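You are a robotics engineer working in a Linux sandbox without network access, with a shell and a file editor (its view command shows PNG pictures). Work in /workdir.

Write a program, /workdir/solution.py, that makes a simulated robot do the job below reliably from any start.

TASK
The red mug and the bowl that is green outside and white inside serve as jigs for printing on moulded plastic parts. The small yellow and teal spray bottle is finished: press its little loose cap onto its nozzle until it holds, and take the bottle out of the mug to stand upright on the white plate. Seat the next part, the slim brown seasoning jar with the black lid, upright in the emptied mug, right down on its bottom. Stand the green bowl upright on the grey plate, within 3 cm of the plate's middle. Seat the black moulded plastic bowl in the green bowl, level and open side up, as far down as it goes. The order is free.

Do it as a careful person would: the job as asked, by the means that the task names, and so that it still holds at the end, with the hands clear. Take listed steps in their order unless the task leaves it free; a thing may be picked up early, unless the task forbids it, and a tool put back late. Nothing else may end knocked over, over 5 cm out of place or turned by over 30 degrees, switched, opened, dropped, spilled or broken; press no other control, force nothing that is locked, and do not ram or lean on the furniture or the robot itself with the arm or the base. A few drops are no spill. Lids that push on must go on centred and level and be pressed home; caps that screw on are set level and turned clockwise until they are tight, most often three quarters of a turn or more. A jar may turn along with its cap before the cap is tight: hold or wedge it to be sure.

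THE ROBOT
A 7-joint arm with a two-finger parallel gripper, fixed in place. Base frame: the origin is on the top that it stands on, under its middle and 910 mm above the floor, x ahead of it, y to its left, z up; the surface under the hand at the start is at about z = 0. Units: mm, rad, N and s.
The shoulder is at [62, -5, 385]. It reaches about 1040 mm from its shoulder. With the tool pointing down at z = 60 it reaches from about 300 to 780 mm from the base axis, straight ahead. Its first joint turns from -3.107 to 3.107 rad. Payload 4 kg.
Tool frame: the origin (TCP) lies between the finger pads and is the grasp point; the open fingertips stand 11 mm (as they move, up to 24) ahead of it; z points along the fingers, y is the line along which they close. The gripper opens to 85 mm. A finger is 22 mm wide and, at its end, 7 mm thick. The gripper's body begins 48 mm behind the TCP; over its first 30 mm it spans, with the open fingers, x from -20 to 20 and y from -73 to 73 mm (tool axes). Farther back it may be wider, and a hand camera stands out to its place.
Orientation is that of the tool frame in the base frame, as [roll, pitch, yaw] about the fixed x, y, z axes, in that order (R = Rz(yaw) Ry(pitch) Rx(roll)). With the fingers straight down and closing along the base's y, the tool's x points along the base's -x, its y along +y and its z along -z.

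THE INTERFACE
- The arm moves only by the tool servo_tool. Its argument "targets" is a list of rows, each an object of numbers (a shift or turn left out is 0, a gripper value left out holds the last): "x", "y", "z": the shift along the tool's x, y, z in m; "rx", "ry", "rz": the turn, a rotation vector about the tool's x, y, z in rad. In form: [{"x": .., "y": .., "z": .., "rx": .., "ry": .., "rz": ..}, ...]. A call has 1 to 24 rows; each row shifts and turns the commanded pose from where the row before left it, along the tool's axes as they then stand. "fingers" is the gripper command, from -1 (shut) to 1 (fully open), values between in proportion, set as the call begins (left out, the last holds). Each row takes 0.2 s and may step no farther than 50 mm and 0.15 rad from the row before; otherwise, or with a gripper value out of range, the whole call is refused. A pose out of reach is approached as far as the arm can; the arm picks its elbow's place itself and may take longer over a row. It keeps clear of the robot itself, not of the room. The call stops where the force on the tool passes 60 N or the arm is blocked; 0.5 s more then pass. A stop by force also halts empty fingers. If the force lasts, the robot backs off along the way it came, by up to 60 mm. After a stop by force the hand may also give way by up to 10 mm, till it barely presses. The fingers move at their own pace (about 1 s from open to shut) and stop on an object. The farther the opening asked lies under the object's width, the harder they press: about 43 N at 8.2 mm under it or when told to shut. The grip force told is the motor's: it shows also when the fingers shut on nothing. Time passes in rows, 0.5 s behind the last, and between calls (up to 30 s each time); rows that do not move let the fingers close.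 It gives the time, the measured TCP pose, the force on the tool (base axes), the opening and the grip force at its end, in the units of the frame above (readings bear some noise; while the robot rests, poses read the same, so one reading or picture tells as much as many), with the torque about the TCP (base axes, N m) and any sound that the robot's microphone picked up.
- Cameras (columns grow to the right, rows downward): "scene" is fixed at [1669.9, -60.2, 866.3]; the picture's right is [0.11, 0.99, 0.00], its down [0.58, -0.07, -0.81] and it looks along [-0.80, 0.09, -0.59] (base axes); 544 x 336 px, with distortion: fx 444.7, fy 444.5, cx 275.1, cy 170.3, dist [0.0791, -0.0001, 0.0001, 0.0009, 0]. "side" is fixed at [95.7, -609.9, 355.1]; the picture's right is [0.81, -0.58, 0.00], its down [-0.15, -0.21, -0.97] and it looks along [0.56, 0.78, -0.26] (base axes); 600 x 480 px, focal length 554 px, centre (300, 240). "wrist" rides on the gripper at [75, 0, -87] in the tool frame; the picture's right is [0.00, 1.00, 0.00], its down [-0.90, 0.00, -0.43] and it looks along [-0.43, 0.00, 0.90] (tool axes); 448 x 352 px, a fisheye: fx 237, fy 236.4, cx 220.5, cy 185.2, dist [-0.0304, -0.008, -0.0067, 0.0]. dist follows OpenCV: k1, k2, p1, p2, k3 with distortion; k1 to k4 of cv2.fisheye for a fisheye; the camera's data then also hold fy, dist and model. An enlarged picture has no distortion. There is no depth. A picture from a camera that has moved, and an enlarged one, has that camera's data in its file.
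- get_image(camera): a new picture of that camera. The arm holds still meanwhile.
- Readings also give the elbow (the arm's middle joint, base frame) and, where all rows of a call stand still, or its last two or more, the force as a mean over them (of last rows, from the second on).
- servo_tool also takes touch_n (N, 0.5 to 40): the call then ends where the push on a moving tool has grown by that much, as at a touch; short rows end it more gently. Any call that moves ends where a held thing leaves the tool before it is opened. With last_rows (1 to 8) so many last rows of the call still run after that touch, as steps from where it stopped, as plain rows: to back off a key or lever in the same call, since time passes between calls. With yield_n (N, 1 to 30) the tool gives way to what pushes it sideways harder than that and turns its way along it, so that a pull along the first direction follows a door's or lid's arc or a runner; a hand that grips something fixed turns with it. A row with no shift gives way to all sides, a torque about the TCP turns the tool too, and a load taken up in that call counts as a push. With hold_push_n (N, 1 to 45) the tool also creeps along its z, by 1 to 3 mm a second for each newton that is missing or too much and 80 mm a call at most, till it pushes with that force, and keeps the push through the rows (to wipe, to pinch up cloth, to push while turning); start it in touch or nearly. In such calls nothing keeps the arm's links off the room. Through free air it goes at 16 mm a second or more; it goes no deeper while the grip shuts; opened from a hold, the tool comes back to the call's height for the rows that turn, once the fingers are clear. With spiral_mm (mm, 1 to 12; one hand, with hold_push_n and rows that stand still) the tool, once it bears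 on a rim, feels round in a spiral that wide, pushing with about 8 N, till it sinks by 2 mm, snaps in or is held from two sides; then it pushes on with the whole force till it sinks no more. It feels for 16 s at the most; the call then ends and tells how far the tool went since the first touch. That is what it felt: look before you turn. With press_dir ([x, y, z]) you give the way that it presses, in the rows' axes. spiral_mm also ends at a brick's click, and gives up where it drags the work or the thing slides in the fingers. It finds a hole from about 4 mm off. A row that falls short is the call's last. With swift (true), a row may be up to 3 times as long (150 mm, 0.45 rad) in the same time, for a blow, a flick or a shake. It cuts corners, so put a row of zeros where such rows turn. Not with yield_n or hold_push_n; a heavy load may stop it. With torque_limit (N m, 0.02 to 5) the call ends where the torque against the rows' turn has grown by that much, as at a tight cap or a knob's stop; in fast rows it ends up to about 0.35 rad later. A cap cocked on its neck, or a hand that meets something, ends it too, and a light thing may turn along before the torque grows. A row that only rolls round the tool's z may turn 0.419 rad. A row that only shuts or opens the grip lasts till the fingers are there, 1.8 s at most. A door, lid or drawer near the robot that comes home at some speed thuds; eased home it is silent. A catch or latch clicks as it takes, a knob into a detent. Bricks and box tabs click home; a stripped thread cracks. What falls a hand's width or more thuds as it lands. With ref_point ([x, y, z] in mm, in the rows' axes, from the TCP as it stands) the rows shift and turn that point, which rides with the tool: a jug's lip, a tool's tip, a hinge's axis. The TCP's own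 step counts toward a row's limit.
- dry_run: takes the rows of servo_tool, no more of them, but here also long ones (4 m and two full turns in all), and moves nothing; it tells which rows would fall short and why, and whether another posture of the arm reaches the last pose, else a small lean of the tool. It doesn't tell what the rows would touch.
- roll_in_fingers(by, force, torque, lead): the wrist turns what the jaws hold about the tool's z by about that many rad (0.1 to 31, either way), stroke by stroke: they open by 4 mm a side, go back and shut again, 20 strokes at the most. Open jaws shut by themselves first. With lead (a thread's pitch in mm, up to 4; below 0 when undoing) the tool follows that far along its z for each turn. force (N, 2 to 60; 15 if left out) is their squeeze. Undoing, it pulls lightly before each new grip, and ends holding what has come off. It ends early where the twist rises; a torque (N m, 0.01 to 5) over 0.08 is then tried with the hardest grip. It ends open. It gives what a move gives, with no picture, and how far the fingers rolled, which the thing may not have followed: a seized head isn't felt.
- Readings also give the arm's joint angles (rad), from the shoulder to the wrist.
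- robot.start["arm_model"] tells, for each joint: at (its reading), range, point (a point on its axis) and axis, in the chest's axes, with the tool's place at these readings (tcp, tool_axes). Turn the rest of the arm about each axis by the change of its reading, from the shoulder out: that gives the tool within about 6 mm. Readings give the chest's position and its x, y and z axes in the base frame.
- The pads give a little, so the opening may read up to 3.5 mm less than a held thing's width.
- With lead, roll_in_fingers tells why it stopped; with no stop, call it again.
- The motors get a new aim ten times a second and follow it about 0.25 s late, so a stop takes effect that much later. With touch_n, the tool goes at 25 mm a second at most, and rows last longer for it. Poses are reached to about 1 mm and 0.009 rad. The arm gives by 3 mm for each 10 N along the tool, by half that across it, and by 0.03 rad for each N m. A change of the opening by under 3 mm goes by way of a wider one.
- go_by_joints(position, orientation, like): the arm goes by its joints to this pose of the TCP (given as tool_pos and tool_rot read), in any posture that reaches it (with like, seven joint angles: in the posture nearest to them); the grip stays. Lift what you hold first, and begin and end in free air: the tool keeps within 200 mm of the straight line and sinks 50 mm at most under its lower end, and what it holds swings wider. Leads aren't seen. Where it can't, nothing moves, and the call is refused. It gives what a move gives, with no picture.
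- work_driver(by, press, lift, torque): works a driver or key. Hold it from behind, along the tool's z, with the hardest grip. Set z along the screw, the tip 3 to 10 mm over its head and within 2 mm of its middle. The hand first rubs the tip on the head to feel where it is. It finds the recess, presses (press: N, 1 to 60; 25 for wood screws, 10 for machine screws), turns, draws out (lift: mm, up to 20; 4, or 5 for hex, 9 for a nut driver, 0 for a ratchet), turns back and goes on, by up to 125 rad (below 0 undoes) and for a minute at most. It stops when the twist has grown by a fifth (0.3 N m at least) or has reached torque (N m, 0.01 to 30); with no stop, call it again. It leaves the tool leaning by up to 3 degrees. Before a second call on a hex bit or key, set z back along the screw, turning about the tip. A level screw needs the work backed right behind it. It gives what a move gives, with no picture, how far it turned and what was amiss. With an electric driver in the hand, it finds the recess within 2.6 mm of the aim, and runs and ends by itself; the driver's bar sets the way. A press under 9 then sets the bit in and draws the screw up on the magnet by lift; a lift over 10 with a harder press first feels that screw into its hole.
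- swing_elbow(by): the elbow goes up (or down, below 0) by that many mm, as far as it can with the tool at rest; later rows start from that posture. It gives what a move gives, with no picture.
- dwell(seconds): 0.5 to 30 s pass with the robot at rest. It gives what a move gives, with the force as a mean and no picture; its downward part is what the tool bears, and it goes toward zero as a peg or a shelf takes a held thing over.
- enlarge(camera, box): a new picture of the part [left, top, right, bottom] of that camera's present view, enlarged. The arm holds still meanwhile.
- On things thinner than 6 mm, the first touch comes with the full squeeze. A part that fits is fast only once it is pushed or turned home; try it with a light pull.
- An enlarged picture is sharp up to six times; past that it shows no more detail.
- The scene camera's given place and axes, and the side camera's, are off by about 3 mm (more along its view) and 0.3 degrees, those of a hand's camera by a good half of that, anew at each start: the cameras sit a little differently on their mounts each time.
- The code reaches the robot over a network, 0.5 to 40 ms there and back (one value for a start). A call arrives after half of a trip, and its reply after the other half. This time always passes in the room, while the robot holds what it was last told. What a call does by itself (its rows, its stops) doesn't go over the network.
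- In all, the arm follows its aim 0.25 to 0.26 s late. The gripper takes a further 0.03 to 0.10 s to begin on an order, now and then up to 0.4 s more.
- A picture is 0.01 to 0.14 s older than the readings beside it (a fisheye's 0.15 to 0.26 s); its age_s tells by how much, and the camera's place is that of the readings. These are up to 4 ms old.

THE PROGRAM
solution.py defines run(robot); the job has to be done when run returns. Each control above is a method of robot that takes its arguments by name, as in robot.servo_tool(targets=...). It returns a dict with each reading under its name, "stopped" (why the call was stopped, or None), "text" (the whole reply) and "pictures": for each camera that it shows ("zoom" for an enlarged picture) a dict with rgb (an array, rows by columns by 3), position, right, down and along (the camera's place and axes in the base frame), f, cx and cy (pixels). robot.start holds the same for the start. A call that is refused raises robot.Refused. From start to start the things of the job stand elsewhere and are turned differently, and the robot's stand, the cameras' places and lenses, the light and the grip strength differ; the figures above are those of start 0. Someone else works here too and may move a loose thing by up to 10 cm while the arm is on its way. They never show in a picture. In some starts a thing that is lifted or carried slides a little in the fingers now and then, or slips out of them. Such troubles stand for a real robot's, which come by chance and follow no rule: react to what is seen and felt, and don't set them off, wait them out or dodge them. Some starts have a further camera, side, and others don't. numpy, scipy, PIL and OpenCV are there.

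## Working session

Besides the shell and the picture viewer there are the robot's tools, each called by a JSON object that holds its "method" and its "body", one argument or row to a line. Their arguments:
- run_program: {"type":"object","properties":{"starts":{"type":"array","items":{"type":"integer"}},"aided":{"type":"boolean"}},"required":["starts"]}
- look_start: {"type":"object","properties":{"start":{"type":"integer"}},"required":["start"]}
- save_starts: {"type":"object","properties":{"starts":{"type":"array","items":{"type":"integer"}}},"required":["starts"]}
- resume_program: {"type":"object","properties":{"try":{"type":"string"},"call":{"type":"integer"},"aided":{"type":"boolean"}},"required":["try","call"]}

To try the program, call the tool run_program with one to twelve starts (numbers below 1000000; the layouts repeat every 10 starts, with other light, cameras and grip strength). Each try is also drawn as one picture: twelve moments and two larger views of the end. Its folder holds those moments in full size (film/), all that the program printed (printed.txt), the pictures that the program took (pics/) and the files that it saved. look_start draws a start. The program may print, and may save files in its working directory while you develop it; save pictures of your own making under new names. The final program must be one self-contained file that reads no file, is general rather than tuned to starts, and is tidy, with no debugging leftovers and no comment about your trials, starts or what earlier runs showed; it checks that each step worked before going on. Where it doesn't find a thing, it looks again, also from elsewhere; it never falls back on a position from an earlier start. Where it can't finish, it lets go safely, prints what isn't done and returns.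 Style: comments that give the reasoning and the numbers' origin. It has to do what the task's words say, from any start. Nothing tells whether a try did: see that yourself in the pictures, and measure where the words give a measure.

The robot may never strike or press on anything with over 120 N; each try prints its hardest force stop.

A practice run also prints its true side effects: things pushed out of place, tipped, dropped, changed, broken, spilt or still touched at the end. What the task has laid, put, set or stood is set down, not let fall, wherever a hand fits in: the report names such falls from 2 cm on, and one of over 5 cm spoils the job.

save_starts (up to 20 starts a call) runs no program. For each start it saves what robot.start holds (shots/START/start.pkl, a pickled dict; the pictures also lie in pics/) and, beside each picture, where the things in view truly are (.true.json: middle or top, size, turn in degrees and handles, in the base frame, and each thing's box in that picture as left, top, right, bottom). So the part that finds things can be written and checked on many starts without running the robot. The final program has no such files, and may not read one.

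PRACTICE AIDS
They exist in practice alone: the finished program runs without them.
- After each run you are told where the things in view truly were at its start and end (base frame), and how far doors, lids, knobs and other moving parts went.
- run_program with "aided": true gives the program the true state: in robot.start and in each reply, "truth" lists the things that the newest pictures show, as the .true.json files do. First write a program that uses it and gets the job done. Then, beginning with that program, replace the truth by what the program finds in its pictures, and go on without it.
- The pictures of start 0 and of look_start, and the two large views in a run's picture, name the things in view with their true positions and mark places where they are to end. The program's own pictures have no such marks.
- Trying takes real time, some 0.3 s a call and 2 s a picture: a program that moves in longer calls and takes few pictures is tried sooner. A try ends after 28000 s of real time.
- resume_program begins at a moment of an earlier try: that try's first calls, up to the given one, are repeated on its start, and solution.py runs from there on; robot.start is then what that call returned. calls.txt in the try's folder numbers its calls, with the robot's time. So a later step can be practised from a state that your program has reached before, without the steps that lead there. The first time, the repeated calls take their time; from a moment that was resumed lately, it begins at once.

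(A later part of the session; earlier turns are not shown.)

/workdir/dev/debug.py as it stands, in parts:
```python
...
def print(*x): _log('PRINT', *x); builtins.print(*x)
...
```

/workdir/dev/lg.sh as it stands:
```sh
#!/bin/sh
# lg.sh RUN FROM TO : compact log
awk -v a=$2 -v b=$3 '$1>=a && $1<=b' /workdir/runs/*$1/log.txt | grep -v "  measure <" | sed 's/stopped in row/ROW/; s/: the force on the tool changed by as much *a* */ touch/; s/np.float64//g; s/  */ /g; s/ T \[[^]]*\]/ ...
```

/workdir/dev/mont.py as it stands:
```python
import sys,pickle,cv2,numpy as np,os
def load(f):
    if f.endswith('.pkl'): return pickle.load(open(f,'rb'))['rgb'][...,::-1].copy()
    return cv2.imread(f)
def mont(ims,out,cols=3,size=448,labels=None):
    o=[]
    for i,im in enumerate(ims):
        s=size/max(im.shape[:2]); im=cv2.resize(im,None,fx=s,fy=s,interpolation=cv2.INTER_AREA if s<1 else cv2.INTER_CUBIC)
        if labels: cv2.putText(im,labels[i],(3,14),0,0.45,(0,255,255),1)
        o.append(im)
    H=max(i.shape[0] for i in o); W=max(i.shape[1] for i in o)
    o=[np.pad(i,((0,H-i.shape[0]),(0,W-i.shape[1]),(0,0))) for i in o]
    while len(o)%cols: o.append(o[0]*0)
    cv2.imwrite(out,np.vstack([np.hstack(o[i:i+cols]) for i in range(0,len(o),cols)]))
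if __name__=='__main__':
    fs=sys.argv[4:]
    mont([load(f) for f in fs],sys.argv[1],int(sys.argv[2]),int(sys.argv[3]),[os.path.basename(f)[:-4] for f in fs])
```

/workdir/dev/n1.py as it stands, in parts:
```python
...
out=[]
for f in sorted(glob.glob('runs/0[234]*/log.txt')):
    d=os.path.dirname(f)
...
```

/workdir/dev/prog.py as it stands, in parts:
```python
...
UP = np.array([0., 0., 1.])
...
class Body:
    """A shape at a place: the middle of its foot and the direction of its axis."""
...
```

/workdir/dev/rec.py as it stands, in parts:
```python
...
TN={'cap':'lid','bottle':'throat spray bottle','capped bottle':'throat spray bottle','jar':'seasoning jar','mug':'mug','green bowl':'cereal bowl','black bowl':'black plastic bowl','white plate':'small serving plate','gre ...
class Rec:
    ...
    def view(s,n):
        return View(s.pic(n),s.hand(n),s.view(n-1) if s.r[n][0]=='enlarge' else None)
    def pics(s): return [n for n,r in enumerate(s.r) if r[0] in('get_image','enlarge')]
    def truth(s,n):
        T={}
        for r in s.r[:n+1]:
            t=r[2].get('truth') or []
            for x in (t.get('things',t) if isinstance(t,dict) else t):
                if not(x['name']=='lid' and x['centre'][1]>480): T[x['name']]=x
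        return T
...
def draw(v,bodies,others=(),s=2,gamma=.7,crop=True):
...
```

```bash
cd /workdir && sh dev/lg.sh 050_start116 145 215 190
```

```text
145 . servo 1 [357.6 7.5 219.7] F [0.5, -0.2, -0.6] w 58.0 
146 . servo 10 [545. 265.4 222. ] F [-0.1, 0.1, -1.2] w 58.0 
147 . servo 1 [541.5 266. 215.2] F [-0.3, 0.5, -0.3] w 58.0 
148 . servo 1 {'fingers': 1.0} [541.4 266. 215.2] F [-0.2, -0.1, -0.3] w 85.3 
150 search 'jar' array([542.5, 266.7, 0. ]) (125.0) -> <jar [542.5 266.7 0. ] tilt 0.0 sc 0.62 ERR [0.5 0.7 0. ] ttilt 0>
150 recognise 'jar' -> <jar [542.5 266.7 0. ] tilt 0.0 sc 0.62 ERR [0.5 0.7 0. ] ttilt 0>
151 . servo 2 [542.8 265.5 157. ] F [-0.2, 0.6, 0.3] w 85.3 
154 search 'jar' array([542., 266., 0.]) (125.0) -> <jar [542. 266. 0.] tilt 0.0 sc 0.70 ERR [-0. 0. 0.] ttilt 0>
154 recognise 'jar' -> <jar [542. 266. 0.] tilt 0.0 sc 0.70 ERR [-0. 0. 0.] ttilt 0>
155 . servo 1 [542.1 267.4 159.8] F [0.2, 0.2, 0.1] w 85.3 
156 . servo 1 [541.1 267.2 158.4] F [-0.5, 0.5, 1.1] w 85.3 
157 . servo 1 [541.1 267.1 158.5] F [0.3, -0.7, 1.1] w 85.3 
158 . servo 9 {'touch_n': 6} [540.7 264.9 116.6] F [-0.2, -0.5, 0.5] w 85.3 
161 . servo 1 [542.3 266.4 116.6] F [0.6, 0.9, 0.7] w 85.3 
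162 . servo 1 [541.2 265.9 116.6] F [-0.5, 0.9, 0.9] w 85.3 
162 approach -> True
163 . servo 1 {'fingers': -1.0} [541.4 265.8 116.9] F [-0.5, 0.7, -0.4] w 56.7 
164 . servo 4 [539.4 266.5 238.1] F [-0.7, -0.3, -0.5] w 56.1 
167 measure_held -> <jar [538. 265.6 130.4] tilt 2.7 sc 0.00 ERR [-0.2 0.8 37.3] ttilt 1> hs 0.53 inhand [ -2.2 0.7 108.2] axis [2.9 0. ]
167 bring_over 'mug' (18.0)
168 . servo 9 [659.7 -16.8 243.3] F [-0.1, -0.3, -0.4] w 56.1 
171 measure_held -> <jar [668.5 -19.2 127.7] tilt 1.1 sc 0.00 ERR [ 4.4 -0.4 29.7] ttilt 4> hs 0.48 inhand [ 2.7 2. 116.5] axis [ 3.9 -0.3]
171 recognise 'black bowl' -> <black bowl [716. 264.1 0. ] tilt 0.0 sc 0.78 ERR [ 0. 1.1 -0.5] ttilt 0>
171 recognise 'mug' -> <mug [730.8 -19.6 0. ] tilt 0.0 sc 0.89 ERR [ 0.8 -0.1 -0.5] ttilt 0>
172 !!! SLID seasoning jar [ 1. 1. 83.] -> [-6.6 1.5 82.5] tilt 3 at [717.0, -20.0, 157.0]
172 . servo 2 [718.5 -18.9 239.8] F [-0.8, -0.3, 3.5] w 56.6 
173 !!! SLID seasoning jar [-6.6 1.5 82.5] -> [-18. 1.5 79.3] tilt 13 at [708.0, -19.0, 145.0]
173 !!! MOVED mug [730.0, -38.0, 48.0] [716.0, -38.0, 55.0] 16
173 . servo 1 [720.6 -18. 225.4] F [1.1, -0.6, -2.3] w 56.6 
176 measure_held -> <jar [723.5 -17.1 108.8] tilt 4.1 sc 0.00 ERR [18.8 0.8 25.6] ttilt 12> hs 0.44 inhand [ -6.5 -0.1 118.1] axis [8.2 0.6]
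176 set_down array([730.8, -19.6, 7. ]) (100.3)
177 !!! MOVED mug [717.0, -38.0, 54.0] [721.0, -40.0, 52.0] 11
177 . servo 1 [721.1 -18.4 224.4] F [0.2, -0.5, -1.1] w 56.6 
178 . servo 1 [720.8 -19.8 225.8] F [1.5, -0.4, 0.3] w 56.6 
179 . servo 1 [719.8 -18.2 224. ] F [1.0, 0.3, -0.5] w 56.6 
180 . servo 1 [720.4 -18.5 225.1] F [0.8, -0.4, -0.8] w 56.6 
181 !!! SLID seasoning jar [-17.9 1.4 79.4] -> [-12.3 0.9 81.5] tilt 4 at [721.0, -19.0, 71.0]
181 !!! MOVED mug [720.0, -40.0, 52.0] [724.0, -38.0, 48.0] 0
181 . servo 18 {'touch_n': 4} [721.7 -17.2 153.4] F [0.6, -0.4, -0.3] w 56.6 ROW 16 touch
182 . servo 3 [720.1 -17.5 225.5] F [0.1, -0.1, -1.6] w 56.6 
182 set_down -> False
182 bring_over 'mug' (18.0)
183 . servo 1 [719.8 -18.1 239.2] F [-0.2, -0.2, -0.1] w 56.6 
184 . servo 2 [652.6 -19.3 251.8] F [-0.8, -0.3, 0.4] w 56.6 
187 measure_held -> <jar [653. -21.3 133.1] tilt 2.4 sc 0.00 ERR [ 3.2 1.1 26.1] ttilt 3> hs 0.57 inhand [-16.7 0.7 117.4] axis [10.3 -0.7]
187 recognise 'black bowl' -> <black bowl [716.3 264.7 0. ] tilt 0.0 sc 0.82 ERR [ 0.3 1.7 -0.5] ttilt 0>
187 recognise 'mug' -> <mug [723. -19.2 0. ] tilt 0.0 sc 0.90 ERR [ 1.2 0.4 -0.5] ttilt 0>
188 . servo 2 [719. -20.3 238.8] F [0.0, -0.5, -0.6] w 56.6 
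189 . servo 1 [717. -18.3 232.4] F [0.6, 0.1, -0.3] w 56.6 
192 measure_held -> <jar [722.4 -18.6 119. ] tilt 0.3 sc 0.00 ERR [ 2.3 0.7 31. ] ttilt 1> hs 0.62 inhand [-15.3 1.4 112.7] axis [10.3 -0.9]
193 !!! SLID seasoning jar [-11.8 1.5 80.8] -> [15.7 28.7 91.3] tilt 33 at [683.0, -46.0, 159.0]
193 !!! MOVED mug [724.0, -38.0, 48.0] [721.0, -45.0, 50.0] 9
193 . servo 2 [650.9 -19.2 246.5] F [-0.8, -0.4, 2.4] w 56.6 
196 measure_held RAISES Trouble('the jar has slipped too far in the fingers')
196 bring_over RAISES Trouble('the jar has slipped too far in the fingers')
196 transfer RAISES Trouble('the jar has slipped too far in the fingers')
196 PRINT Trouble: the jar has slipped too far in the fingers
196 take_stock
196 put_back
197 !!! SLID seasoning jar [15.6 28.2 91.3] -> [ 9.6 21.7 91. ] tilt 25 at [677.0, -39.0, 175.0]
197 !!! MOVED mug [721.0, -45.0, 50.0] [724.0, -37.0, 48.0] 0
197 . servo 1 [651.4 -19.1 263.3] F [0.4, -0.2, 0.5] w 56.6 
198 !!! SLID seasoning jar [ 9.6 21.7 91. ] -> [ 5.1 -29.5 238.2] tilt 90 at [600.0, 183.0, 29.0]
198 . servo 9 [586.9 145.3 265.7] F [-0.4, 2.1, -1.2] w 4.3 ROW 7: the held thing left the tool; the commande 
198 PRINT On the way back: the thing left the fingers
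199 . servo 1 {'fingers': -0.71} [588.6 140.8 265.7] F [-1.2, -1.0, 0.5] w 12.3 
200 . servo 1 {'fingers': 1.0} [588.6 140.8 265.6] F [-0.2, -0.3, 0.7] w 85.2 
201 . servo 2 [582.4 138.5 330.4] F [0.4, 0.2, 0.7] w 85.2 
201 survey ['white plate', 'grey plate', 'green bowl', 'black bowl', 'mug', 'capped bottle', 'jar']
202 . servo 4 [699.6 99.9 295.5] F [1.1, -0.1, 0.0] w 85.2 
205 . servo 6 [521.4 82.4 328.7] F [0.7, -0.3, -0.1] w 85.2 
207 recognise 'white plate' -> <white plate [361.5 8.6 0. ] tilt 0.0 sc 0.95 ERR [ 0.5 0.6 -0.5] ttilt 0>
207 recognise 'grey plate' -> <grey plate [891. 11. 0.] tilt 0.0 sc 0.91 ERR [1. 1. 0.] ttilt 0>
207 recognise 'green bowl' -> <green bowl [901.2 200.8 0. ] tilt 0.0 sc 0.77 ERR [1.2 0.8 0. ] ttilt 0>
207 recognise 'black bowl' -> <black bowl [716.5 264.3 0. ] tilt 0.0 sc 0.91 ERR [ 0.5 1.3 -0.5] ttilt 0>
207 recognise 'mug' -> <mug [723.2 -18.9 0. ] tilt 0.0 sc 0.90 ERR [ 1.4 -0.3 -0.5] ttilt 0>
207 search 'capped bottle' array([359.7, 7.3, 6. ]) (125.0) -> <capped bottle [359.7 7.3 6. ] tilt 0.0 sc 0.69 ERR [0.7 1.3 0. ] ttilt 0>
207 recognise 'capped bottle' -> <capped bottle [359.7 7.3 6. ] tilt 0.0 sc 0.69 ERR [0.7 1.3 0. ] ttilt 0>
207 search 'jar' (460.0) -> <jar [718.2 -5. 0. ] tilt 0.0 sc 0.60 ERR [ 118.2 -188. 34. ] ttilt 90>
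207 take_stock -> True
207 transfer 'jar' 'mug'
207 pick <jar [723.2 -18.9 7. ] tilt 0.0 sc 0.00 ERR [ 123.2 -201.9 41. ] ttilt 90>
207 plan_grip <jar [718.2 -5. 0. ] tilt 0.0 sc 0.60 ERR [ 118.2 -188. 34. ] ttilt 90> <jar [723.2 -18.9 7. ] tilt 0.0 sc 0.00 ERR [ 123.2 -201.9 41. ] ttilt 90> None -> (array([-0., -1., 0.]
207 approach 'jar'
208 . servo 7 [716.7 -5. 216.2] F [0.2, -1.1, 0.3] w 85.2 
209 . servo 1 {'fingers': 1.0} [716.3 -5. 214.7] F [-0.3, -0.1, -0.5] w 85.2 
211 recognise 'black bowl' -> <black bowl [716.3 264.2 0. ] tilt 0.0 sc 0.79 ERR [ 0.3 1.2 -0.5] ttilt 0>
211 search 'jar' array([731.1, -10.3, 7. ]) (125.0) -> <jar [734. -15.7 7. ] tilt 0.0 sc 0.88 ERR [ 134. -198.7 41. ] ttilt 90>
211 recognise 'jar' -> <jar [734. -15.7 7. ] tilt 0.0 sc 0.88 ERR [ 134. -198.7 41. ] ttilt 90>
212 . servo 2 [734.4 -18.2 166.6] F [-0.3, -0.4, 0.3] w 85.2 
215 search 'jar' array([737.4, -17.2, 7. ]) (125.0) -> None
215 recognise 'jar' -> <jar [737.4 -17.3 7. ] tilt 0.0 sc 0.43 ERR [ 137.4 -200.3 41. ] ttilt 90>
```

```bash
cd /workdir && grep -h "SLID" runs/*/log.txt | wc -l; grep "SLID" runs/*/log.txt | grep -v "green bowl\|black bowl" | sed 's/runs\///; s/\/log.txt//; s/  */ /g' | cut -c1-170
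```

```text
241
009_start1041: !!! SLID cereal bowl [ 0. 61. 53.] [ 1. 63. 50.] 4 0 11.7 stopped in row 2: the force on the tool changed by as much as was asked; the commanded pose now l
009_start32: !!! SLID cereal bowl [ 1. 61. 55.] [ 1. 63. 52.] 4 0 11.0 stopped in row 2: the force on the tool changed by as much as was asked; the commanded pose now lie
009_start33: !!! SLID lid [ 0. -0. 12.] [ 6. -0. 17.] 0 27 50.0 None [682.4 -70.2 187. ]
009_start33: !!! SLID cereal bowl [-0. 62. 50.] [-0. 56. 50.] 3 0 29.6 None [796.4 -27. 73.4]
009_start34: !!! SLID lid [-1. 0. 13.] [-5. -2. 13.] 2 0 50.4 None [634.9 -22. 179.8]
009_start34: !!! SLID cereal bowl [ 1. 61. 57.] [ 0. 64. 53.] 5 0 10.9 stopped in row 2: the force on the tool changed by as much as was asked; the commanded pose now lie
009_start34: !!! SLID black plastic bowl [-2. 61. 71.] [-1. 66. 63.] 4 4 5.2 stopped in row 2: the force on the tool changed by as much as was asked; the commanded pose n
009_start35: !!! SLID cereal bowl [-1. 61. 53.] [ 1. 63. 50.] 5 0 11.2 stopped in row 2: the force on the tool changed by as much as was asked; the commanded pose now lie
009_start37: !!! SLID seasoning jar [-7. 1. 51.] [-10. 1. 52.] 3 0 85.2 None [672.7 -25.2 121.7]
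009_start38: !!! SLID lid [ 1. 0. 15.] [ 1. 0. 11.] 0 0 23.9 None [668.1 102.8 226.5]
009_start38: !!! SLID throat spray bottle [-1. 1. 71.] [-0. 24. 68.] 1 10 60.0 None [507.3 10. 153.4]
009_start38: !!! SLID cereal bowl [ 2. 61. 58.] [ 1. 62. 54.] 4 0 10.3 stopped in row 2: the force on the tool changed by as much as was asked; the commanded pose now lie
009_start39: !!! SLID lid [ 0. -1. 14.] [ 4. 1. 18.] 0 19 49.9 None [731.5 -20.9 188.7]
009_start39: !!! SLID black plastic bowl [ 3. 60. 61.] [ 2. 59. 69.] 4 5 2.8 None [822.6 33.9 157.5]
009_start39: !!! SLID black plastic bowl [ 2. 59. 69.] [ 2. 62. 65.] 5 2 3.1 stopped in row 2: the force on the tool changed by as much as was asked; the commanded pose n
009_start39: !!! SLID black plastic bowl [ 2. 62. 65.] [ 1. 64. 62.] 2 2 29.9 None [823.4 35.3 107.8]
009_start5042: !!! SLID throat spray bottle [-2. 1. 74.] [-4. -0. 79.] 1 2 30.7 None [334.9 -16. 270.9]
009_start5042: !!! SLID throat spray bottle [-4. -0. 79.] [-7. -1. 79.] 2 0 59.7 None [334.6 -18.2 161.1]
009_start5042: !!! SLID black plastic bowl [ 0. -50. 116.] [ 44. -56. 120.] 1 0 0.0 stopped in row 3: the held thing left the tool; the commanded pose is now the measured
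009_start5042: !!! SLID black plastic bowl [ 44. -56. 120.] [ 148. -147. 45.] 0 0 0.0 None [853.3 175.6 108.9]
011_start62: 88 !!! SLID lid [-0.1 0.2 15.5] -> [-2.5 0.5 5.3] tilt 0 at [728.0, 97.0, 168.0]
011_start64:141 !!! SLID lid [-0.2 -0.2 13.3] -> [-2.5 0.1 5.5] tilt 1 at [625.0, 98.0, 168.0]
011_start64:210 !!! SLID throat spray bottle [-0.8 0.8 77.1] -> [-1. -0.4 81.1] tilt 0 at [451.0, -12.0, 114.0]
011_start64:282 !!! SLID black plastic bowl [ 2.9 58.5 63.5] -> [ 2. 58.3 69.1] tilt 1 at [790.0, 7.0, 139.0]
011_start64:289 !!! SLID black plastic bowl [ 1.4 57.3 70. ] -> [ 1.6 61. 66.1] tilt 4 at [795.0, 7.0, 64.0]
011_start69:185 !!! SLID seasoning jar [-1.2 0.6 53.5] -> [-0.2 0.4 58.6] tilt 1 at [663.0, -18.0, 192.0]
013_start72: 95 !!! SLID cereal bowl [ 1.1 61.1 55.1] -> [ 0.3 57.4 62.1] tilt 1 at [890.0, 13.0, 61.0]
013_start74:161 !!! SLID black plastic bowl [ -0.7 -38.9 118.1] -> [ 45.8 -96.7 145.6] tilt 0 at [548.0, 271.0, 30.0]
013_start77: 97 !!! SLID cereal bowl [ 0.1 60.8 57.5] -> [ 0.4 56.5 66.2] tilt 1 at [840.0, 10.0, 162.0]
013_start82: 99 !!! SLID cereal bowl [ -6.6 -62.7 53. ] -> [ -8.3 -58.1 59.5] tilt 1 at [889.0, 6.0, 64.0]
016_start63: 24 !!! SLID cereal bowl [-0.6 63.7 51.1] -> [ -4.3 -18.6 118.6] tilt 0 at [790.0, 135.0, 34.0]
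016_start63:154 !!! SLID cereal bowl [ 0.7 64. 49.9] -> [ 1. 62.2 53. ] tilt 4 at [790.0, 134.0, 161.0]
016_start63:188 !!! SLID black plastic bowl [-1.1 59.7 59.3] -> [ -1. 43.3 118. ] tilt 0 at [703.0, 272.0, 30.0]
016_start63:215 !!! SLID cereal bowl [ 0.8 62.9 50.5] -> [ 1. 61.7 54.5] tilt 4 at [786.0, 134.0, 160.0]
016_start63:288 !!! SLID cereal bowl [ 0.4 62.8 50.5] -> [ 0.9 61.8 54. ] tilt 3 at [788.0, 133.0, 162.0]
016_start63:355 !!! SLID cereal bowl [ 0.3 63.1 50.8] -> [ 0.1 61.6 54.3] tilt 4 at [791.0, 133.0, 158.0]
016_start63:387 !!! SLID black plastic bowl [ 0.4 59.9 59.8] -> [ 0.3 -4.8 174.7] tilt 0 at [681.0, 273.0, 30.0]
016_start72:210 !!! SLID black plastic bowl [-1.2 60.6 60.6] -> [-2.3 53.3 78.4] tilt 8 at [762.0, 301.0, 141.0]
016_start72:219 !!! SLID black plastic bowl [-3. 53.9 77.9] -> [-3.7 59.5 71.4] tilt 2 at [763.0, 302.0, 31.0]
016_start74: 24 !!! SLID cereal bowl [ 0.2 63.4 51. ] -> [ 0.6 58.7 61.3] tilt 4 at [796.0, 199.0, 151.0]
016_start74: 90 !!! SLID cereal bowl [-0.4 63.7 51.4] -> [ -7.3 -10.8 165.7] tilt 0 at [753.0, 191.0, 34.0]
016_start74:121 !!! SLID black plastic bowl [ 3.4 -59. 60.6] -> [ 1.9 -58.6 64. ] tilt 1 at [642.0, 326.0, 55.0]
016_start74:152 !!! SLID cereal bowl [-0. 63.4 50.8] -> [-0.4 61.1 54.4] tilt 4 at [750.0, 190.0, 158.0]
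016_start74:190 !!! SLID black plastic bowl [ 1.4 -59.1 61.1] -> [ 2.2 -58.3 66.2] tilt 2 at [650.0, 335.0, 72.0]
016_start74:228 !!! SLID cereal bowl [ 1.5 63.6 50.3] -> [ 0.9 61.6 55.4] tilt 4 at [754.0, 190.0, 156.0]
016_start74:303 !!! SLID cereal bowl [ 1.3 63. 51. ] -> [ 1.1 61.3 55.6] tilt 4 at [755.0, 191.0, 158.0]
016_start74:374 !!! SLID cereal bowl [ 1. 63.7 50.5] -> [ 1. 5.3 167.7] tilt 0 at [729.0, 185.0, 34.0]
016_start75: 25 !!! SLID cereal bowl [-0.2 63. 51.1] -> [-0.3 61.5 54.5] tilt 3 at [849.0, 200.0, 159.0]
016_start75:167 !!! SLID cereal bowl [-0.5 63.4 51.2] -> [-0.4 61.7 55.2] tilt 3 at [853.0, 198.0, 159.0]
016_start75:237 !!! SLID cereal bowl [ 0.6 63. 50.8] -> [ 1. 12.9 91.7] tilt 49 at [818.0, 192.0, 110.0]
016_start75:241 !!! SLID cereal bowl [ 0.5 13.4 91.3] -> [ 0.1 64.2 48. ] tilt 1 at [848.0, 196.0, 46.0]
016_start75:242 !!! SLID cereal bowl [ 0.1 64.2 48. ] -> [ 0. 61.8 56.3] tilt 4 at [854.0, 197.0, 46.0]
016_start75:308 !!! SLID cereal bowl [ 0.2 63.6 50.4] -> [ 0.3 62.2 53.7] tilt 3 at [858.0, 199.0, 160.0]
016_start75:378 !!! SLID cereal bowl [ 1. 62.8 51.2] -> [ 0.8 61.7 55. ] tilt 4 at [862.0, 198.0, 160.0]
016_start77: 24 !!! SLID cereal bowl [ 0.6 63.1 50.3] -> [ 0.4 60.8 54.5] tilt 4 at [849.0, 199.0, 158.0]
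016_start77: 92 !!! SLID cereal bowl [ 1. 63. 51.] -> [ 0.1 61.6 54.6] tilt 4 at [853.0, 201.0, 159.0]
016_start77:130 !!! SLID black plastic bowl [ 1.2 -59.1 60.2] -> [ 0.3 -58. 67. ] tilt 2 at [714.0, 304.0, 129.0]
016_start77:170 !!! SLID cereal bowl [-0.3 63.2 50.3] -> [-0.3 60.9 54.3] tilt 4 at [869.0, 224.0, 161.0]
016_start77:244 !!! SLID cereal bowl [ 0.2 63.2 49.7] -> [ 0.2 61.3 54.3] tilt 4 at [872.0, 226.0, 158.0]
016_start77:316 !!! SLID cereal bowl [ 0.4 63.4 51.3] -> [ -4.1 -47.5 131.1] tilt 9 at [794.0, 208.0, 39.0]
016_start77:376 !!! SLID cereal bowl [ 0.7 63.2 50.8] -> [ 2.1 61.2 55.5] tilt 5 at [799.0, 209.0, 159.0]
016_start77:383 !!! SLID cereal bowl [ 1.8 60.7 55.7] -> [-0.9 57.6 62.6] tilt 1 at [801.0, 205.0, 52.0]
016_start77:412 !!! SLID black plastic bowl [ 4.6 -59.5 59.9] -> [-12.7 49.3 131.8] tilt 34 at [640.0, 265.0, 56.0]
016_start77:413 !!! SLID black plastic bowl [-12.7 49.3 131.8] -> [ 9.8 65.6 152.9] tilt 2 at [652.0, 244.0, 31.0]
016_start82:104 !!! SLID cereal bowl [ 0.5 63.5 51.4] -> [ 0.7 61. 55.7] tilt 4 at [853.0, 182.0, 158.0]
016_start82:136 !!! SLID black plastic bowl [ 3.5 59.5 59.8] -> [ 2.9 58.4 65.6] tilt 2 at [761.0, 305.0, 150.0]
016_start82:170 !!! SLID cereal bowl [ 0.6 63.4 51. ] -> [ 4.3 24.4 115.1] tilt 0 at [836.0, 181.0, 34.0]
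016_start82:235 !!! SLID cereal bowl [-1. 63.3 50.5] -> [-1.3 61.8 55.1] tilt 4 at [834.0, 183.0, 157.0]
016_start82:301 !!! SLID cereal bowl [-1.8 63. 51.4] -> [-1.6 61.2 56.4] tilt 4 at [835.0, 177.0, 157.0]
016_start82:372 !!! SLID cereal bowl [-1.4 62.7 50.6] -> [-1.9 61.8 54.7] tilt 4 at [838.0, 180.0, 160.0]
017_start63:127 !!! SLID cereal bowl [ 0. 60.7 43.1] -> [-0.2 61.2 47.1] tilt 1 at [854.0, 152.0, 160.0]
017_start63:161 !!! SLID cereal bowl [-0.5 60.9 44.2] -> [ 0.3 60.9 48.1] tilt 1 at [859.0, 151.0, 158.0]
017_start63:170 !!! SLID cereal bowl [-0.6 61.5 49.3] -> [ 0.7 61.8 52.8] tilt 1 at [855.0, 153.0, 42.0]
017_start72:243 !!! SLID cereal bowl [-0. 60. 42.5] -> [-0.1 61.2 46.8] tilt 1 at [903.0, 199.0, 152.0]
017_start74: 64 !!! SLID cereal bowl [ 0.3 61.4 44.4] -> [-0.2 61.3 48.6] tilt 1 at [804.0, 203.0, 123.0]
017_start74: 65 !!! SLID cereal bowl [-0.2 61.3 48.6] -> [ 0.2 61.9 53. ] tilt 1 at [807.0, 204.0, 54.0]
017_start74:130 !!! SLID cereal bowl [ 1.4 60.1 44.4] -> [ -8.2 -94.9 112.7] tilt 46 at [680.0, 175.0, 48.0]
017_start74:229 !!! SLID cereal bowl [ 1. 61.2 44.4] -> [-0.4 12.5 91.7] tilt 46 at [774.0, 196.0, 99.0]
017_start74:297 !!! SLID cereal bowl [ 0.5 61.2 44.5] -> [ 12.9 -58.9 131.7] tilt 24 at [719.0, 199.0, 47.0]
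017_start74:298 !!! SLID cereal bowl [ 12.9 -58.9 131.7] -> [-10.3 -77.4 130.4] tilt 10 at [704.0, 173.0, 39.0]
017_start75:161 !!! SLID cereal bowl [-0.3 61.1 43.9] -> [ 0.1 2.9 95.4] tilt 53 at [817.0, 192.0, 95.0]
017_start77: 90 !!! SLID cereal bowl [ 0.1 60.4 44. ] -> [ -5.1 -109.8 108.2] tilt 47 at [718.0, 174.0, 50.0]
017_start77:224 !!! SLID cereal bowl [-0. 60.1 44. ] -> [-0.1 61.8 49. ] tilt 1 at [859.0, 201.0, 158.0]
017_start77:258 !!! SLID cereal bowl [-0.1 60.2 43.9] -> [ -2.3 -91.3 129.3] tilt 0 at [740.0, 181.0, 34.0]
017_start82:309 !!! SLID cereal bowl [-0.9 60.6 45. ] -> [ 2.4 5.9 88.1] tilt 50 at [868.0, 199.0, 105.0]
017_start82:314 !!! SLID cereal bowl [ 2.7 6. 88.1] -> [ 2.9 9.7 87.8] tilt 48 at [873.0, 201.0, 50.0]
019_start63:111 !!! SLID throat spray bottle [-0.9 0.2 77.7] -> [-1. 0.6 82.7] tilt 0 at [678.0, -72.0, 208.0]
019_start63:162 !!! SLID seasoning jar [-0.8 0.2 54. ] -> [-1.4 -0.8 50.2] tilt 0 at [544.0, 189.0, 196.0]
019_start63:468 !!! SLID throat spray bottle [-0.3 -0.4 76.7] -> [-0.7 0.1 82.5] tilt 0 at [681.0, -65.0, 207.0]
019_start63:520 !!! SLID seasoning jar [-1.1 -0.5 53.1] -> [-0.7 -0.2 57. ] tilt 0 at [543.0, 191.0, 191.0]
019_start63:594 !!! SLID throat spray bottle [-0.9 -0.4 77. ] -> [-1.1 -0.4 81.9] tilt 1 at [683.0, -69.0, 197.0]
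019_start63:597 !!! SLID throat spray bottle [-0.8 0.2 81.5] -> [-1. 0.4 97.9] tilt 1 at [680.0, -68.0, 83.0]
019_start64:487 !!! SLID throat spray bottle [-0.6 -0. 77. ] -> [ -2.3 2.2 209.6] tilt 0 at [628.0, -20.0, 83.0]
019_start64:601 !!! SLID throat spray bottle [-0.8 0.7 76.9] -> [-0.5 0.3 82.1] tilt 0 at [628.0, -20.0, 212.0]
019_start74:292 !!! SLID seasoning jar [ 2.7 1.1 53.7] -> [ 2.5 0.3 57.1] tilt 1 at [501.0, 179.0, 68.0]
019_start74:476 !!! SLID throat spray bottle [ 1.4 0.4 77.6] -> [ -2.1 -6.9 203.1] tilt 0 at [629.0, -11.0, 83.0]
019_start74:520 !!! SLID seasoning jar [ 2. 1.3 53.6] -> [ 2.3 0.6 58.4] tilt 0 at [502.0, 175.0, 189.0]
020_start97: 26 !!! SLID lid [-1.7 -0.4 17.4] -> [-1.8 -0.1 13.6] tilt 0 at [670.0, 98.0, 201.0]
021_start100:158 !!! SLID throat spray bottle [ -0. 0.4 123.8] -> [ 0.5 3.9 123.2] tilt 2 at [465.0, -78.0, 83.0]
021_start101:316 !!! SLID cereal bowl [-23.8 66.7 34.6] -> [-26. 66.9 38.2] tilt 1 at [837.0, 8.0, 204.0]
021_start101:317 !!! SLID cereal bowl [-26. 66.9 38.2] -> [-36. 58.9 48.6] tilt 8 at [713.0, -5.0, 186.0]
021_start101:323 !!! SLID cereal bowl [-35.7 59.4 49.4] -> [-38.9 58.2 54.6] tilt 4 at [849.0, 209.0, 134.0]
021_start101:373 !!! SLID cereal bowl [-24.5 -66.6 34.7] -> [-37. -59. 47.9] tilt 11 at [713.0, -32.0, 193.0]
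021_start101:451 !!! SLID cereal bowl [-28.9 -65.7 36.5] -> [-31. -64.7 39.1] tilt 5 at [837.0, 8.0, 240.0]
021_start101:494 !!! SLID cereal bowl [-27.7 66.1 36.9] -> [-37.7 59.1 46.2] tilt 6 at [843.0, 13.0, 190.0]
021_start101:675 !!! SLID black plastic bowl [ 1.8 58.9 60.9] -> [ 1.5 58.9 66.3] tilt 1 at [738.0, -88.0, 205.0]
021_start101:707 !!! SLID black plastic bowl [ 1.9 58.5 66.1] -> [ 1. 54.4 77.1] tilt 6 at [711.0, 314.0, 232.0]
021_start101:710 !!! SLID black plastic bowl [ 0.3 54.5 76.4] -> [ 1.2 59.7 70.5] tilt 1 at [717.0, 317.0, 30.0]
021_start101:767 !!! SLID black plastic bowl [ 0.9 58.7 60.9] -> [ 0.7 58.7 68.2] tilt 0 at [818.0, 8.0, 195.0]
021_start101:771 !!! SLID black plastic bowl [ 1.2 58.3 68.4] -> [ 0.8 54.1 77.4] tilt 5 at [822.0, 11.0, 234.0]
021_start101:772 !!! SLID black plastic bowl [ 0.8 54.1 77.4] -> [ 16.3 29. 280.4] tilt 4 at [789.0, 274.0, 33.0]
021_start101:883 !!! SLID black plastic bowl [ 2.8 58.5 61.5] -> [ 1.8 58.5 65.9] tilt 4 at [823.0, 11.0, 206.0]
021_start101:888 !!! SLID black plastic bowl [ 1.8 59. 66.4] -> [ 0.7 57. 72.9] tilt 1 at [822.0, 10.0, 199.0]
021_start101:894 !!! SLID black plastic bowl [ 1.2 56.8 73.6] -> [ 0.4 38.7 89.9] tilt 16 at [734.0, -83.0, 179.0]
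021_start101:898 !!! SLID black plastic bowl [ 0.5 37.5 90.2] -> [ 4.9 3.3 301.9] tilt 31 at [809.0, 265.0, 52.0]
021_start103:134 !!! SLID throat spray bottle [-1.3 0.1 76.7] -> [-2. 0.2 81. ] tilt 1 at [475.0, -17.0, 191.0]
021_start103:304 !!! SLID cereal bowl [-27.4 -64. 34.6] -> [-24.5 -66.9 33.8] tilt 3 at [850.0, -81.0, 78.0]
021_start103:322 !!! SLID cereal bowl [-24.2 -66.6 34.3] -> [-27.3 -66.5 39.1] tilt 2 at [854.0, -80.0, 65.0]
021_start103:330 !!! SLID cereal bowl [-27.5 -66.6 39.5] -> [-37.7 -59.1 49.2] tilt 8 at [851.0, -84.0, 194.0]
022_start111:216 !!! SLID cereal bowl [ 0.9 60. 57.7] -> [ 0.4 57.7 61.4] tilt 1 at [841.0, 11.0, 70.0]
022_start111:219 !!! SLID cereal bowl [ 1.1 58.5 60.8] -> [-0.1 56.7 69.5] tilt 1 at [841.0, 9.0, 229.0]
022_start111:222 !!! SLID cereal bowl [-0. 56.7 69.8] -> [ 0.5 43.3 85.5] tilt 17 at [792.0, 183.0, 103.0]
022_start111:223 !!! SLID cereal bowl [ 0.5 43.3 85.5] -> [ 0.4 46.1 83.1] tilt 14 at [794.0, 184.0, 42.0]
022_start111:299 !!! SLID cereal bowl [-1.1 61.5 56.4] -> [-1.6 57.6 62.2] tilt 1 at [840.0, 13.0, 203.0]
022_start111:407 !!! SLID black plastic bowl [-3.8 59.7 62.3] -> [-2.2 58.6 69.1] tilt 2 at [787.0, -102.0, 238.0]
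022_start111:418 !!! SLID black plastic bowl [-1.8 58.5 70.1] -> [-2.2 61.5 66.5] tilt 5 at [842.0, 13.0, 64.0]
022_start112:220 !!! SLID cereal bowl [ 0.5 61.7 55.8] -> [ 0.1 56.9 64. ] tilt 1 at [807.0, -83.0, 202.0]
022_start112:221 !!! SLID cereal bowl [ 0.1 56.9 64. ] -> [-0.2 52. 73.7] tilt 6 at [806.0, -86.0, 190.0]
022_start112:224 !!! SLID cereal bowl [ 0. 52.2 73.5] -> [-0. 49.7 76.5] tilt 9 at [804.0, -86.0, 264.0]
022_start112:229 !!! SLID cereal bowl [ 0.1 50.4 75.2] -> [ 0.6 58.5 67. ] tilt 2 at [893.0, 202.0, 35.0]
022_start112:348 !!! SLID black plastic bowl [-3.9 58.8 61.8] -> [-2.9 58.8 66.1] tilt 2 at [719.0, 282.0, 85.0]
022_start112:437 !!! SLID black plastic bowl [ 2.1 58.7 63.4] -> [ 1.6 58.9 68. ] tilt 1 at [895.0, 14.0, 203.0]
022_start112:445 !!! SLID black plastic bowl [ 0.7 58.7 68. ] -> [ 2.4 60.9 65. ] tilt 4 at [897.0, 15.0, 64.0]
022_start116:271 !!! SLID cereal bowl [ 0.1 61. 55.9] -> [-0.6 57.9 59.9] tilt 1 at [806.0, -89.0, 203.0]
022_start116:308 !!! SLID cereal bowl [ 0.9 60.8 55.4] -> [-0.4 57.8 63.7] tilt 1 at [807.0, -88.0, 214.0]
022_start116:412 !!! SLID black plastic bowl [ 5.2 58.8 62.1] -> [ 3. 58.8 66. ] tilt 2 at [887.0, 10.0, 116.0]
022_start116:464 !!! SLID black plastic bowl [ 1.1 59. 65.3] -> [ 1.1 61.3 62.6] tilt 3 at [886.0, 16.0, 64.0]
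022_start117:216 !!! SLID cereal bowl [-0.7 61.7 54.4] -> [-0.9 58.1 61.6] tilt 1 at [758.0, -91.0, 206.0]
022_start117:331 !!! SLID black plastic bowl [-0.6 58.9 60.9] -> [-0.7 58.5 67.9] tilt 1 at [760.0, -92.0, 201.0]
022_start117:336 !!! SLID black plastic bowl [-1.2 58.6 67.4] -> [-0.9 57.1 73.7] tilt 1 at [844.0, 10.0, 115.0]
022_start117:339 !!! SLID black plastic bowl [-0.3 57.2 74.3] -> [-1.3 59.4 70.9] tilt 4 at [838.0, -13.0, 105.0]
022_start119:129 !!! SLID seasoning jar [ 2.2 -0.2 54.6] -> [ 3.2 -0. 50.2] tilt 2 at [733.0, -18.0, 188.0]
028_start208: 27 !!! SLID cereal bowl [-0.8 61.1 55.6] -> [ 0.2 57.9 62.8] tilt 1 at [761.0, -90.0, 222.0]
028_start216: 26 !!! SLID cereal bowl [-0.7 61.2 54.4] -> [ -3.9 -183.4 163.3] tilt 46 at [696.0, 162.0, 48.0]
028_start216:106 !!! SLID black plastic bowl [ 1.5 -58.8 63.2] -> [ 1.9 -58.2 69.4] tilt 1 at [913.0, 28.0, 156.0]
028_start216:108 !!! SLID black plastic bowl [ 1.8 -57.8 69.6] -> [ 1.2 -53.8 78.2] tilt 5 at [892.0, 5.0, 104.0]
028_start216:113 !!! SLID black plastic bowl [ 1.7 -53.6 78.1] -> [ 1.8 -56.2 75. ] tilt 5 at [891.0, 2.0, 65.0]
028_start216:119 !!! SLID black plastic bowl [ 1.7 -56.7 74.6] -> [ 1.7 -61.8 68.7] tilt 6 at [894.0, 1.0, 65.0]
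028_start216:199 !!! SLID black plastic bowl [-0.7 59.6 61.3] -> [-2. 58.8 65.3] tilt 2 at [818.0, -104.0, 246.0]
029_start201:285 !!! SLID black plastic bowl [ 4.6 58.4 67.8] -> [ 4.8 60.5 64.6] tilt 3 at [840.0, 14.0, 64.0]
030_start208: 27 !!! SLID cereal bowl [-1.1 61.4 56.9] -> [-0.2 57.5 62.9] tilt 1 at [761.0, -91.0, 222.0]
030_start208:313 !!! SLID black plastic bowl [-5. 59.1 62.8] -> [-4.3 59.1 66.5] tilt 1 at [851.0, 9.0, 159.0]
030_start213: 73 !!! SLID black plastic bowl [ 1.9 58.6 62. ] -> [ 1.7 60.2 58.8] tilt 1 at [855.0, -80.0, 64.0]
030_start214: 36 !!! SLID cereal bowl [ 0.7 61.5 57.7] -> [ 0.7 57.2 64.9] tilt 1 at [790.0, 10.0, 56.0]
030_start214:233 !!! SLID black plastic bowl [-0.3 60. 61.3] -> [ 3.4 -4.7 159.9] tilt 43 at [637.0, 302.0, 111.0]
030_start214:234 !!! SLID black plastic bowl [ 3.4 -4.7 159.9] -> [ 72.6 -56.1 219.4] tilt 8 at [607.0, 301.0, 37.0]
030_start214:260 !!! SLID black plastic bowl [-2.4 59. 67.3] -> [-1.6 57.3 73.3] tilt 5 at [609.0, 296.0, 224.0]
030_start214:274 !!! SLID black plastic bowl [-2.2 56.2 74.3] -> [-2. 58.7 71.4] tilt 3 at [794.0, 15.0, 64.0]
030_start214:351 !!! SLID black plastic bowl [ 0.5 58.7 62.9] -> [ 0.2 58.7 67.8] tilt 0 at [796.0, 18.0, 223.0]
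030_start214:469 !!! SLID black plastic bowl [-0.2 59.2 63.3] -> [ 0.1 56.4 73.6] tilt 3 at [730.0, -98.0, 217.0]
030_start214:481 !!! SLID black plastic bowl [-0.1 55.5 74.9] -> [-0.4 59.4 70.3] tilt 5 at [797.0, 19.0, 65.0]
031_start120:136 !!! SLID cereal bowl [ 0.4 61. 55.9] -> [ 0.2 58.6 62.9] tilt 4 at [847.0, 148.0, 149.0]
031_start120:186 !!! SLID cereal bowl [ 1.6 61.3 55.5] -> [ 0.2 58. 60.5] tilt 0 at [858.0, -60.0, 46.0]
031_start121:158 !!! SLID cereal bowl [-0.3 61.6 53.3] -> [-0.4 57. 63.4] tilt 1 at [759.0, -85.0, 200.0]
031_start121:301 !!! SLID cereal bowl [-0.4 61.1 56.9] -> [-1.1 57.8 60.6] tilt 1 at [839.0, 12.0, 203.0]
031_start122:352 !!! SLID black plastic bowl [-0. 58.7 60.9] -> [ 0.4 59.1 67. ] tilt 0 at [805.0, -93.0, 204.0]
031_start122:356 !!! SLID black plastic bowl [ 0.2 58.7 67.1] -> [ 0.3 57.8 71.8] tilt 1 at [894.0, 9.0, 112.0]
031_start123: 27 !!! SLID lid [ 0.7 0.6 17.6] -> [ 0.6 -0.4 13.7] tilt 0 at [684.0, -70.0, 213.0]
031_start127:178 !!! SLID cereal bowl [ 1. 61.5 55. ] -> [-0.1 58. 61.6] tilt 1 at [755.0, -89.0, 201.0]
031_start127:183 !!! SLID cereal bowl [ 0.1 58.7 61.5] -> [-0.2 57.7 66.8] tilt 1 at [842.0, 10.0, 69.0]
031_start127:256 !!! SLID black plastic bowl [ 0.7 59. 65.3] -> [ 0.2 55.3 75.3] tilt 4 at [712.0, 311.0, 153.0]
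031_start127:326 !!! SLID black plastic bowl [ 0.6 59.7 60.9] -> [ 0.3 59.4 64.5] tilt 0 at [757.0, -91.0, 203.0]
032_start132:292 !!! SLID black plastic bowl [-9.7 58.3 64.7] -> [-8.9 60.2 61.1] tilt 4 at [893.0, 10.0, 64.0]
032_start136:145 !!! SLID cereal bowl [-0.1 61.3 54.6] -> [-0.4 60.6 58.3] tilt 1 at [826.0, -102.0, 161.0]
032_start136:243 !!! SLID black plastic bowl [-30.2 65.9 34.9] -> [-32.8 64.3 37.4] tilt 4 at [782.0, -64.0, 244.0]
033_start140:141 !!! SLID black plastic bowl [ 3.5 58.9 64.2] -> [ 3.3 61.1 61.3] tilt 1 at [841.0, -40.0, 64.0]
033_start142: 26 !!! SLID cereal bowl [-6.9 62.2 51.5] -> [-9. 57. 64.2] tilt 3 at [811.0, -91.0, 214.0]
034_start150:177 !!! SLID black plastic bowl [ 4.6 58.8 61. ] -> [ 2.7 35.6 151.2] tilt 1 at [840.0, -40.0, 64.0]
034_start152:184 !!! SLID black plastic bowl [ 3.3 58.8 61.2] -> [ 4.4 37.3 141.2] tilt 5 at [890.0, 8.0, 64.0]
034_start152:234 !!! SLID black plastic bowl [-3.2 59.1 62. ] -> [-2.1 58.4 65.9] tilt 1 at [762.0, 306.0, 159.0]
034_start152:311 !!! SLID black plastic bowl [ 0.5 59.3 61.3] -> [ 0.5 58.6 65.5] tilt 2 at [894.0, 8.0, 205.0]
034_start154:200 !!! SLID black plastic bowl [ 3.5 59.2 61.7] -> [ 2. 39.6 133.4] tilt 23 at [783.0, 15.0, 78.0]
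034_start155:157 !!! SLID cereal bowl [ 1.5 61.2 54.7] -> [-0.3 58. 63.2] tilt 4 at [848.0, 198.0, 199.0]
034_start155:203 !!! SLID black plastic bowl [ 2.7 59.1 60.8] -> [ 1.3 39.8 136.8] tilt 41 at [829.0, 20.0, 80.0]
034_start157:227 !!! SLID black plastic bowl [-0.3 59.5 63.2] -> [ -0.5 43.4 126.8] tilt 24 at [833.0, 17.0, 79.0]
034_start157:266 !!! SLID black plastic bowl [-19. 59.1 61.6] -> [-20.4 58.7 67.4] tilt 1 at [842.0, 8.0, 72.0]
034_start159:181 !!! SLID black plastic bowl [ 0.4 58.8 67.5] -> [ -1.3 37.7 140.4] tilt 1 at [890.0, 11.0, 64.0]
035_start160: 62 !!! SLID throat spray bottle [-1.8 -1. 76.3] -> [-1.4 0.4 80.7] tilt 0 at [465.0, -73.0, 191.0]
035_start161:161 !!! SLID cereal bowl [ 0.3 61.3 57.5] -> [-0.1 52.9 70.8] tilt 6 at [837.0, 13.0, 58.0]
035_start161:167 !!! SLID cereal bowl [ 0.4 53.7 68.7] -> [-0.1 57.8 65.1] tilt 6 at [842.0, 15.0, 43.0]
035_start163: 87 !!! SLID throat spray bottle [ 2. 0.3 82.5] -> [ 3.3 0.3 90.7] tilt 0 at [479.0, -20.0, 110.0]
035_start165: 71 !!! SLID throat spray bottle [-1.3 0.3 76.1] -> [-1.1 0.1 80.7] tilt 1 at [411.0, 11.0, 115.0]
038_start170:143 !!! SLID seasoning jar [ 1.6 0.6 54.6] -> [ 1.4 -0. 57.9] tilt 1 at [683.0, -69.0, 70.0]
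038_start170:169 !!! SLID cereal bowl [ 0.7 61.1 55.5] -> [ 0.3 58.1 59.9] tilt 1 at [754.0, -137.0, 208.0]
038_start170:206 !!! SLID black plastic bowl [ 3.5 58.9 62.1] -> [ 0.4 58. 70.5] tilt 1 at [758.0, -143.0, 203.0]
038_start171:416 !!! SLID black plastic bowl [ 5.1 58.9 58.6] -> [ 2.9 3.9 177.6] tilt 37 at [832.0, 23.0, 80.0]
038_start171:475 !!! SLID black plastic bowl [-3.5 58.7 63.3] -> [-3.8 60.6 60.1] tilt 1 at [827.0, 16.0, 64.0]
038_start173:299 !!! SLID black plastic bowl [ 4. 58. 62.9] -> [ 3.8 60.7 59. ] tilt 3 at [847.0, -75.0, 64.0]
038_start174:168 !!! SLID seasoning jar [-0.2 -0.2 53.6] -> [ 0.2 -0.3 58.9] tilt 1 at [563.0, -20.0, 191.0]
038_start174:245 !!! SLID cereal bowl [ 0.3 61.5 55.5] -> [-0.4 57.6 60.4] tilt 1 at [790.0, 14.0, 64.0]
038_start175:197 !!! SLID black plastic bowl [ 3.7 59.4 61.5] -> [ 4.8 40.6 141.5] tilt 5 at [843.0, 9.0, 64.0]
038_start176:199 !!! SLID black plastic bowl [-1.4 58.6 62.5] -> [ -1.9 47.6 135. ] tilt 37 at [879.0, 18.0, 81.0]
038_start177:286 !!! SLID black plastic bowl [-3. 58.9 61.6] -> [ 0.4 42.2 154.3] tilt 4 at [842.0, 9.0, 64.0]
038_start178:215 !!! SLID black plastic bowl [ 3.4 59. 61.8] -> [ 2.7 42.1 139.6] tilt 2 at [841.0, 10.0, 64.0]
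038_start178:253 !!! SLID black plastic bowl [ 4.1 58.3 64.3] -> [ 4.5 59.7 60.7] tilt 1 at [840.0, 13.0, 64.0]
038_start179:235 !!! SLID black plastic bowl [ 1.8 58.9 61.4] -> [ 2.3 43.9 132.7] tilt 29 at [882.0, 20.0, 79.0]
039_start171: 35 !!! SLID lid [ 0.1 -0.4 15.8] -> [-1.3 0.1 11.4] tilt 1 at [682.0, -19.0, 167.0]
039_start171:242 !!! SLID black plastic bowl [ 4.1 58.9 61.1] -> [ 3.9 44.5 145.8] tilt 5 at [844.0, 9.0, 64.0]
039_start172:211 !!! SLID black plastic bowl [ 2.8 58.6 62. ] -> [ 2.4 46.4 130.3] tilt 32 at [882.0, 18.0, 80.0]
039_start174:200 !!! SLID cereal bowl [ 0.6 61.3 54.6] -> [ 0.4 60.9 57.9] tilt 1 at [708.0, -87.0, 210.0]
039_start174:262 !!! SLID black plastic bowl [ 1.2 59. 60.9] -> [ 1.3 58.7 66.8] tilt 1 at [644.0, 299.0, 203.0]
039_start174:268 !!! SLID black plastic bowl [ 0.5 58.6 66.9] -> [ 0.4 58.5 71.3] tilt 2 at [788.0, 14.0, 120.0]
039_start176:223 !!! SLID black plastic bowl [-3. 59. 60.9] -> [ -3.9 46.4 137.5] tilt 5 at [893.0, 9.0, 64.0]
039_start182:158 !!! SLID cereal bowl [-0.5 56.8 65.5] -> [-0.6 51. 75.8] tilt 11 at [894.0, 200.0, 65.0]
039_start182:159 !!! SLID cereal bowl [-0.6 51. 75.8] -> [ 0.2 58.1 67.9] tilt 2 at [902.0, 201.0, 35.0]
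039_start182:197 !!! SLID cereal bowl [ 0. 61.6 54.5] -> [-0.4 60.4 57.8] tilt 1 at [805.0, -88.0, 206.0]
039_start182:277 !!! SLID black plastic bowl [-1.5 59.3 64.1] -> [ -2.6 45.5 149.4] tilt 3 at [893.0, 12.0, 64.0]
039_start182:325 !!! SLID black plastic bowl [ 1.6 58.6 65.4] -> [ 1.6 61.3 62. ] tilt 4 at [890.0, 17.0, 64.0]
039_start186:224 !!! SLID black plastic bowl [ 1. 59.4 61.6] -> [ 1.1 45.5 134. ] tilt 48 at [875.0, 19.0, 84.0]
039_start189:212 !!! SLID black plastic bowl [ 2.3 58.9 64.5] -> [ 3.4 57.2 72.3] tilt 3 at [894.0, 12.0, 202.0]
046_start194:307 !!! SLID cereal bowl [-0.2 61.5 54.4] -> [-0.2 60.6 58.1] tilt 4 at [798.0, 199.0, 156.0]
050_start103: 72 !!! SLID throat spray bottle [-1.5 -0.3 73.8] -> [-1.2 -0.3 79.8] tilt 1 at [477.0, -20.0, 191.0]
050_start114:187 !!! SLID black plastic bowl [ 3.4 58.9 61. ] -> [ 1.9 59.3 65.1] tilt 1 at [709.0, -90.0, 208.0]
050_start116:172 !!! SLID seasoning jar [ 1. 1. 83.] -> [-6.6 1.5 82.5] tilt 3 at [717.0, -20.0, 157.0]
050_start116:173 !!! SLID seasoning jar [-6.6 1.5 82.5] -> [-18. 1.5 79.3] tilt 13 at [708.0, -19.0, 145.0]
050_start116:181 !!! SLID seasoning jar [-17.9 1.4 79.4] -> [-12.3 0.9 81.5] tilt 4 at [721.0, -19.0, 71.0]
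050_start116:193 !!! SLID seasoning jar [-11.8 1.5 80.8] -> [15.7 28.7 91.3] tilt 33 at [683.0, -46.0, 159.0]
050_start116:197 !!! SLID seasoning jar [15.6 28.2 91.3] -> [ 9.6 21.7 91. ] tilt 25 at [677.0, -39.0, 175.0]
050_start116:198 !!! SLID seasoning jar [ 9.6 21.7 91. ] -> [ 5.1 -29.5 238.2] tilt 90 at [600.0, 183.0, 29.0]
050_start118:135 !!! SLID cereal bowl [-0.1 61.5 55.3] -> [-0.4 57.6 63. ] tilt 1 at [757.0, -89.0, 205.0]
050_start118:172 !!! SLID black plastic bowl [ 3.5 59.7 60.9] -> [ 2.8 58.7 66.2] tilt 3 at [756.0, -87.0, 202.0]
050_start118:183 !!! SLID black plastic bowl [ 2.5 58.3 66.6] -> [ 2.5 60.7 63.7] tilt 3 at [844.0, 9.0, 64.0]
050_start119: 97 !!! SLID seasoning jar [ 2.7 -0. 54.1] -> [ 3.7 0.3 50.2] tilt 1 at [664.0, -20.0, 199.0]
050_start119:181 !!! SLID black plastic bowl [ 5.2 58.9 60.6] -> [ 2.6 59.2 64. ] tilt 4 at [892.0, 5.0, 74.0]
050_start127: 31 !!! SLID lid [-0.5 0. 17.3] -> [-0.4 0. 13.5] tilt 0 at [679.0, -20.0, 183.0]
050_start127:151 !!! SLID cereal bowl [ 0.2 61.7 54.4] -> [ 0.3 60.4 57.8] tilt 1 at [758.0, -89.0, 210.0]
050_start163:115 !!! SLID seasoning jar [ 2. -0.2 54. ] -> [ 2. -0.1 49.2] tilt 0 at [616.0, -59.0, 202.0]
050_start163:151 !!! SLID cereal bowl [ 1.2 61.1 55. ] -> [ 14.6 -151.3 178.9] tilt 0 at [674.0, 133.0, 34.0]
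050_start163:218 !!! SLID black plastic bowl [-3.6 59.2 60.9] -> [-2.2 55.6 76.1] tilt 4 at [769.0, -178.0, 192.0]
050_start163:231 !!! SLID black plastic bowl [-2.8 54.1 77.1] -> [-3.4 62.6 68.3] tilt 7 at [851.0, -78.0, 66.0]
050_start163:240 !!! SLID black plastic bowl [-2.8 59.2 72.4] -> [-3.4 63.7 65.1] tilt 6 at [853.0, -79.0, 64.0]
```

```bash
cd /workdir/dev && cat > s1.py <<'E'
from rec import *
R=Rec('050_start116')
print([n for n in R.pics() if 120<n<200])
ims=[]
for n in (166,167,170,171,175,176):
    v=R.view(n); h=v.hand
    t=R.truth(n)[TN['jar']]
    b=Body('jar',np.array(t['centre'])-66.5*UP)
    nom=Body('jar',h[0]+117*h[1][:,2])
    im=draw(v,[b,nom],s=1.4,crop=False); ims.append(cv2.resize(im,(520,408)))
cv2.imwrite('sheet.png',np.vstack([np.hstack(ims[0::2]),np.hstack(ims[1::2])]))
E
python3 s1.py
```

```text
[121, 125, 130, 131, 135, 143, 144, 150, 153, 154, 160, 166, 167, 170, 171, 175, 176, 186, 187, 191, 192, 195, 196]
```

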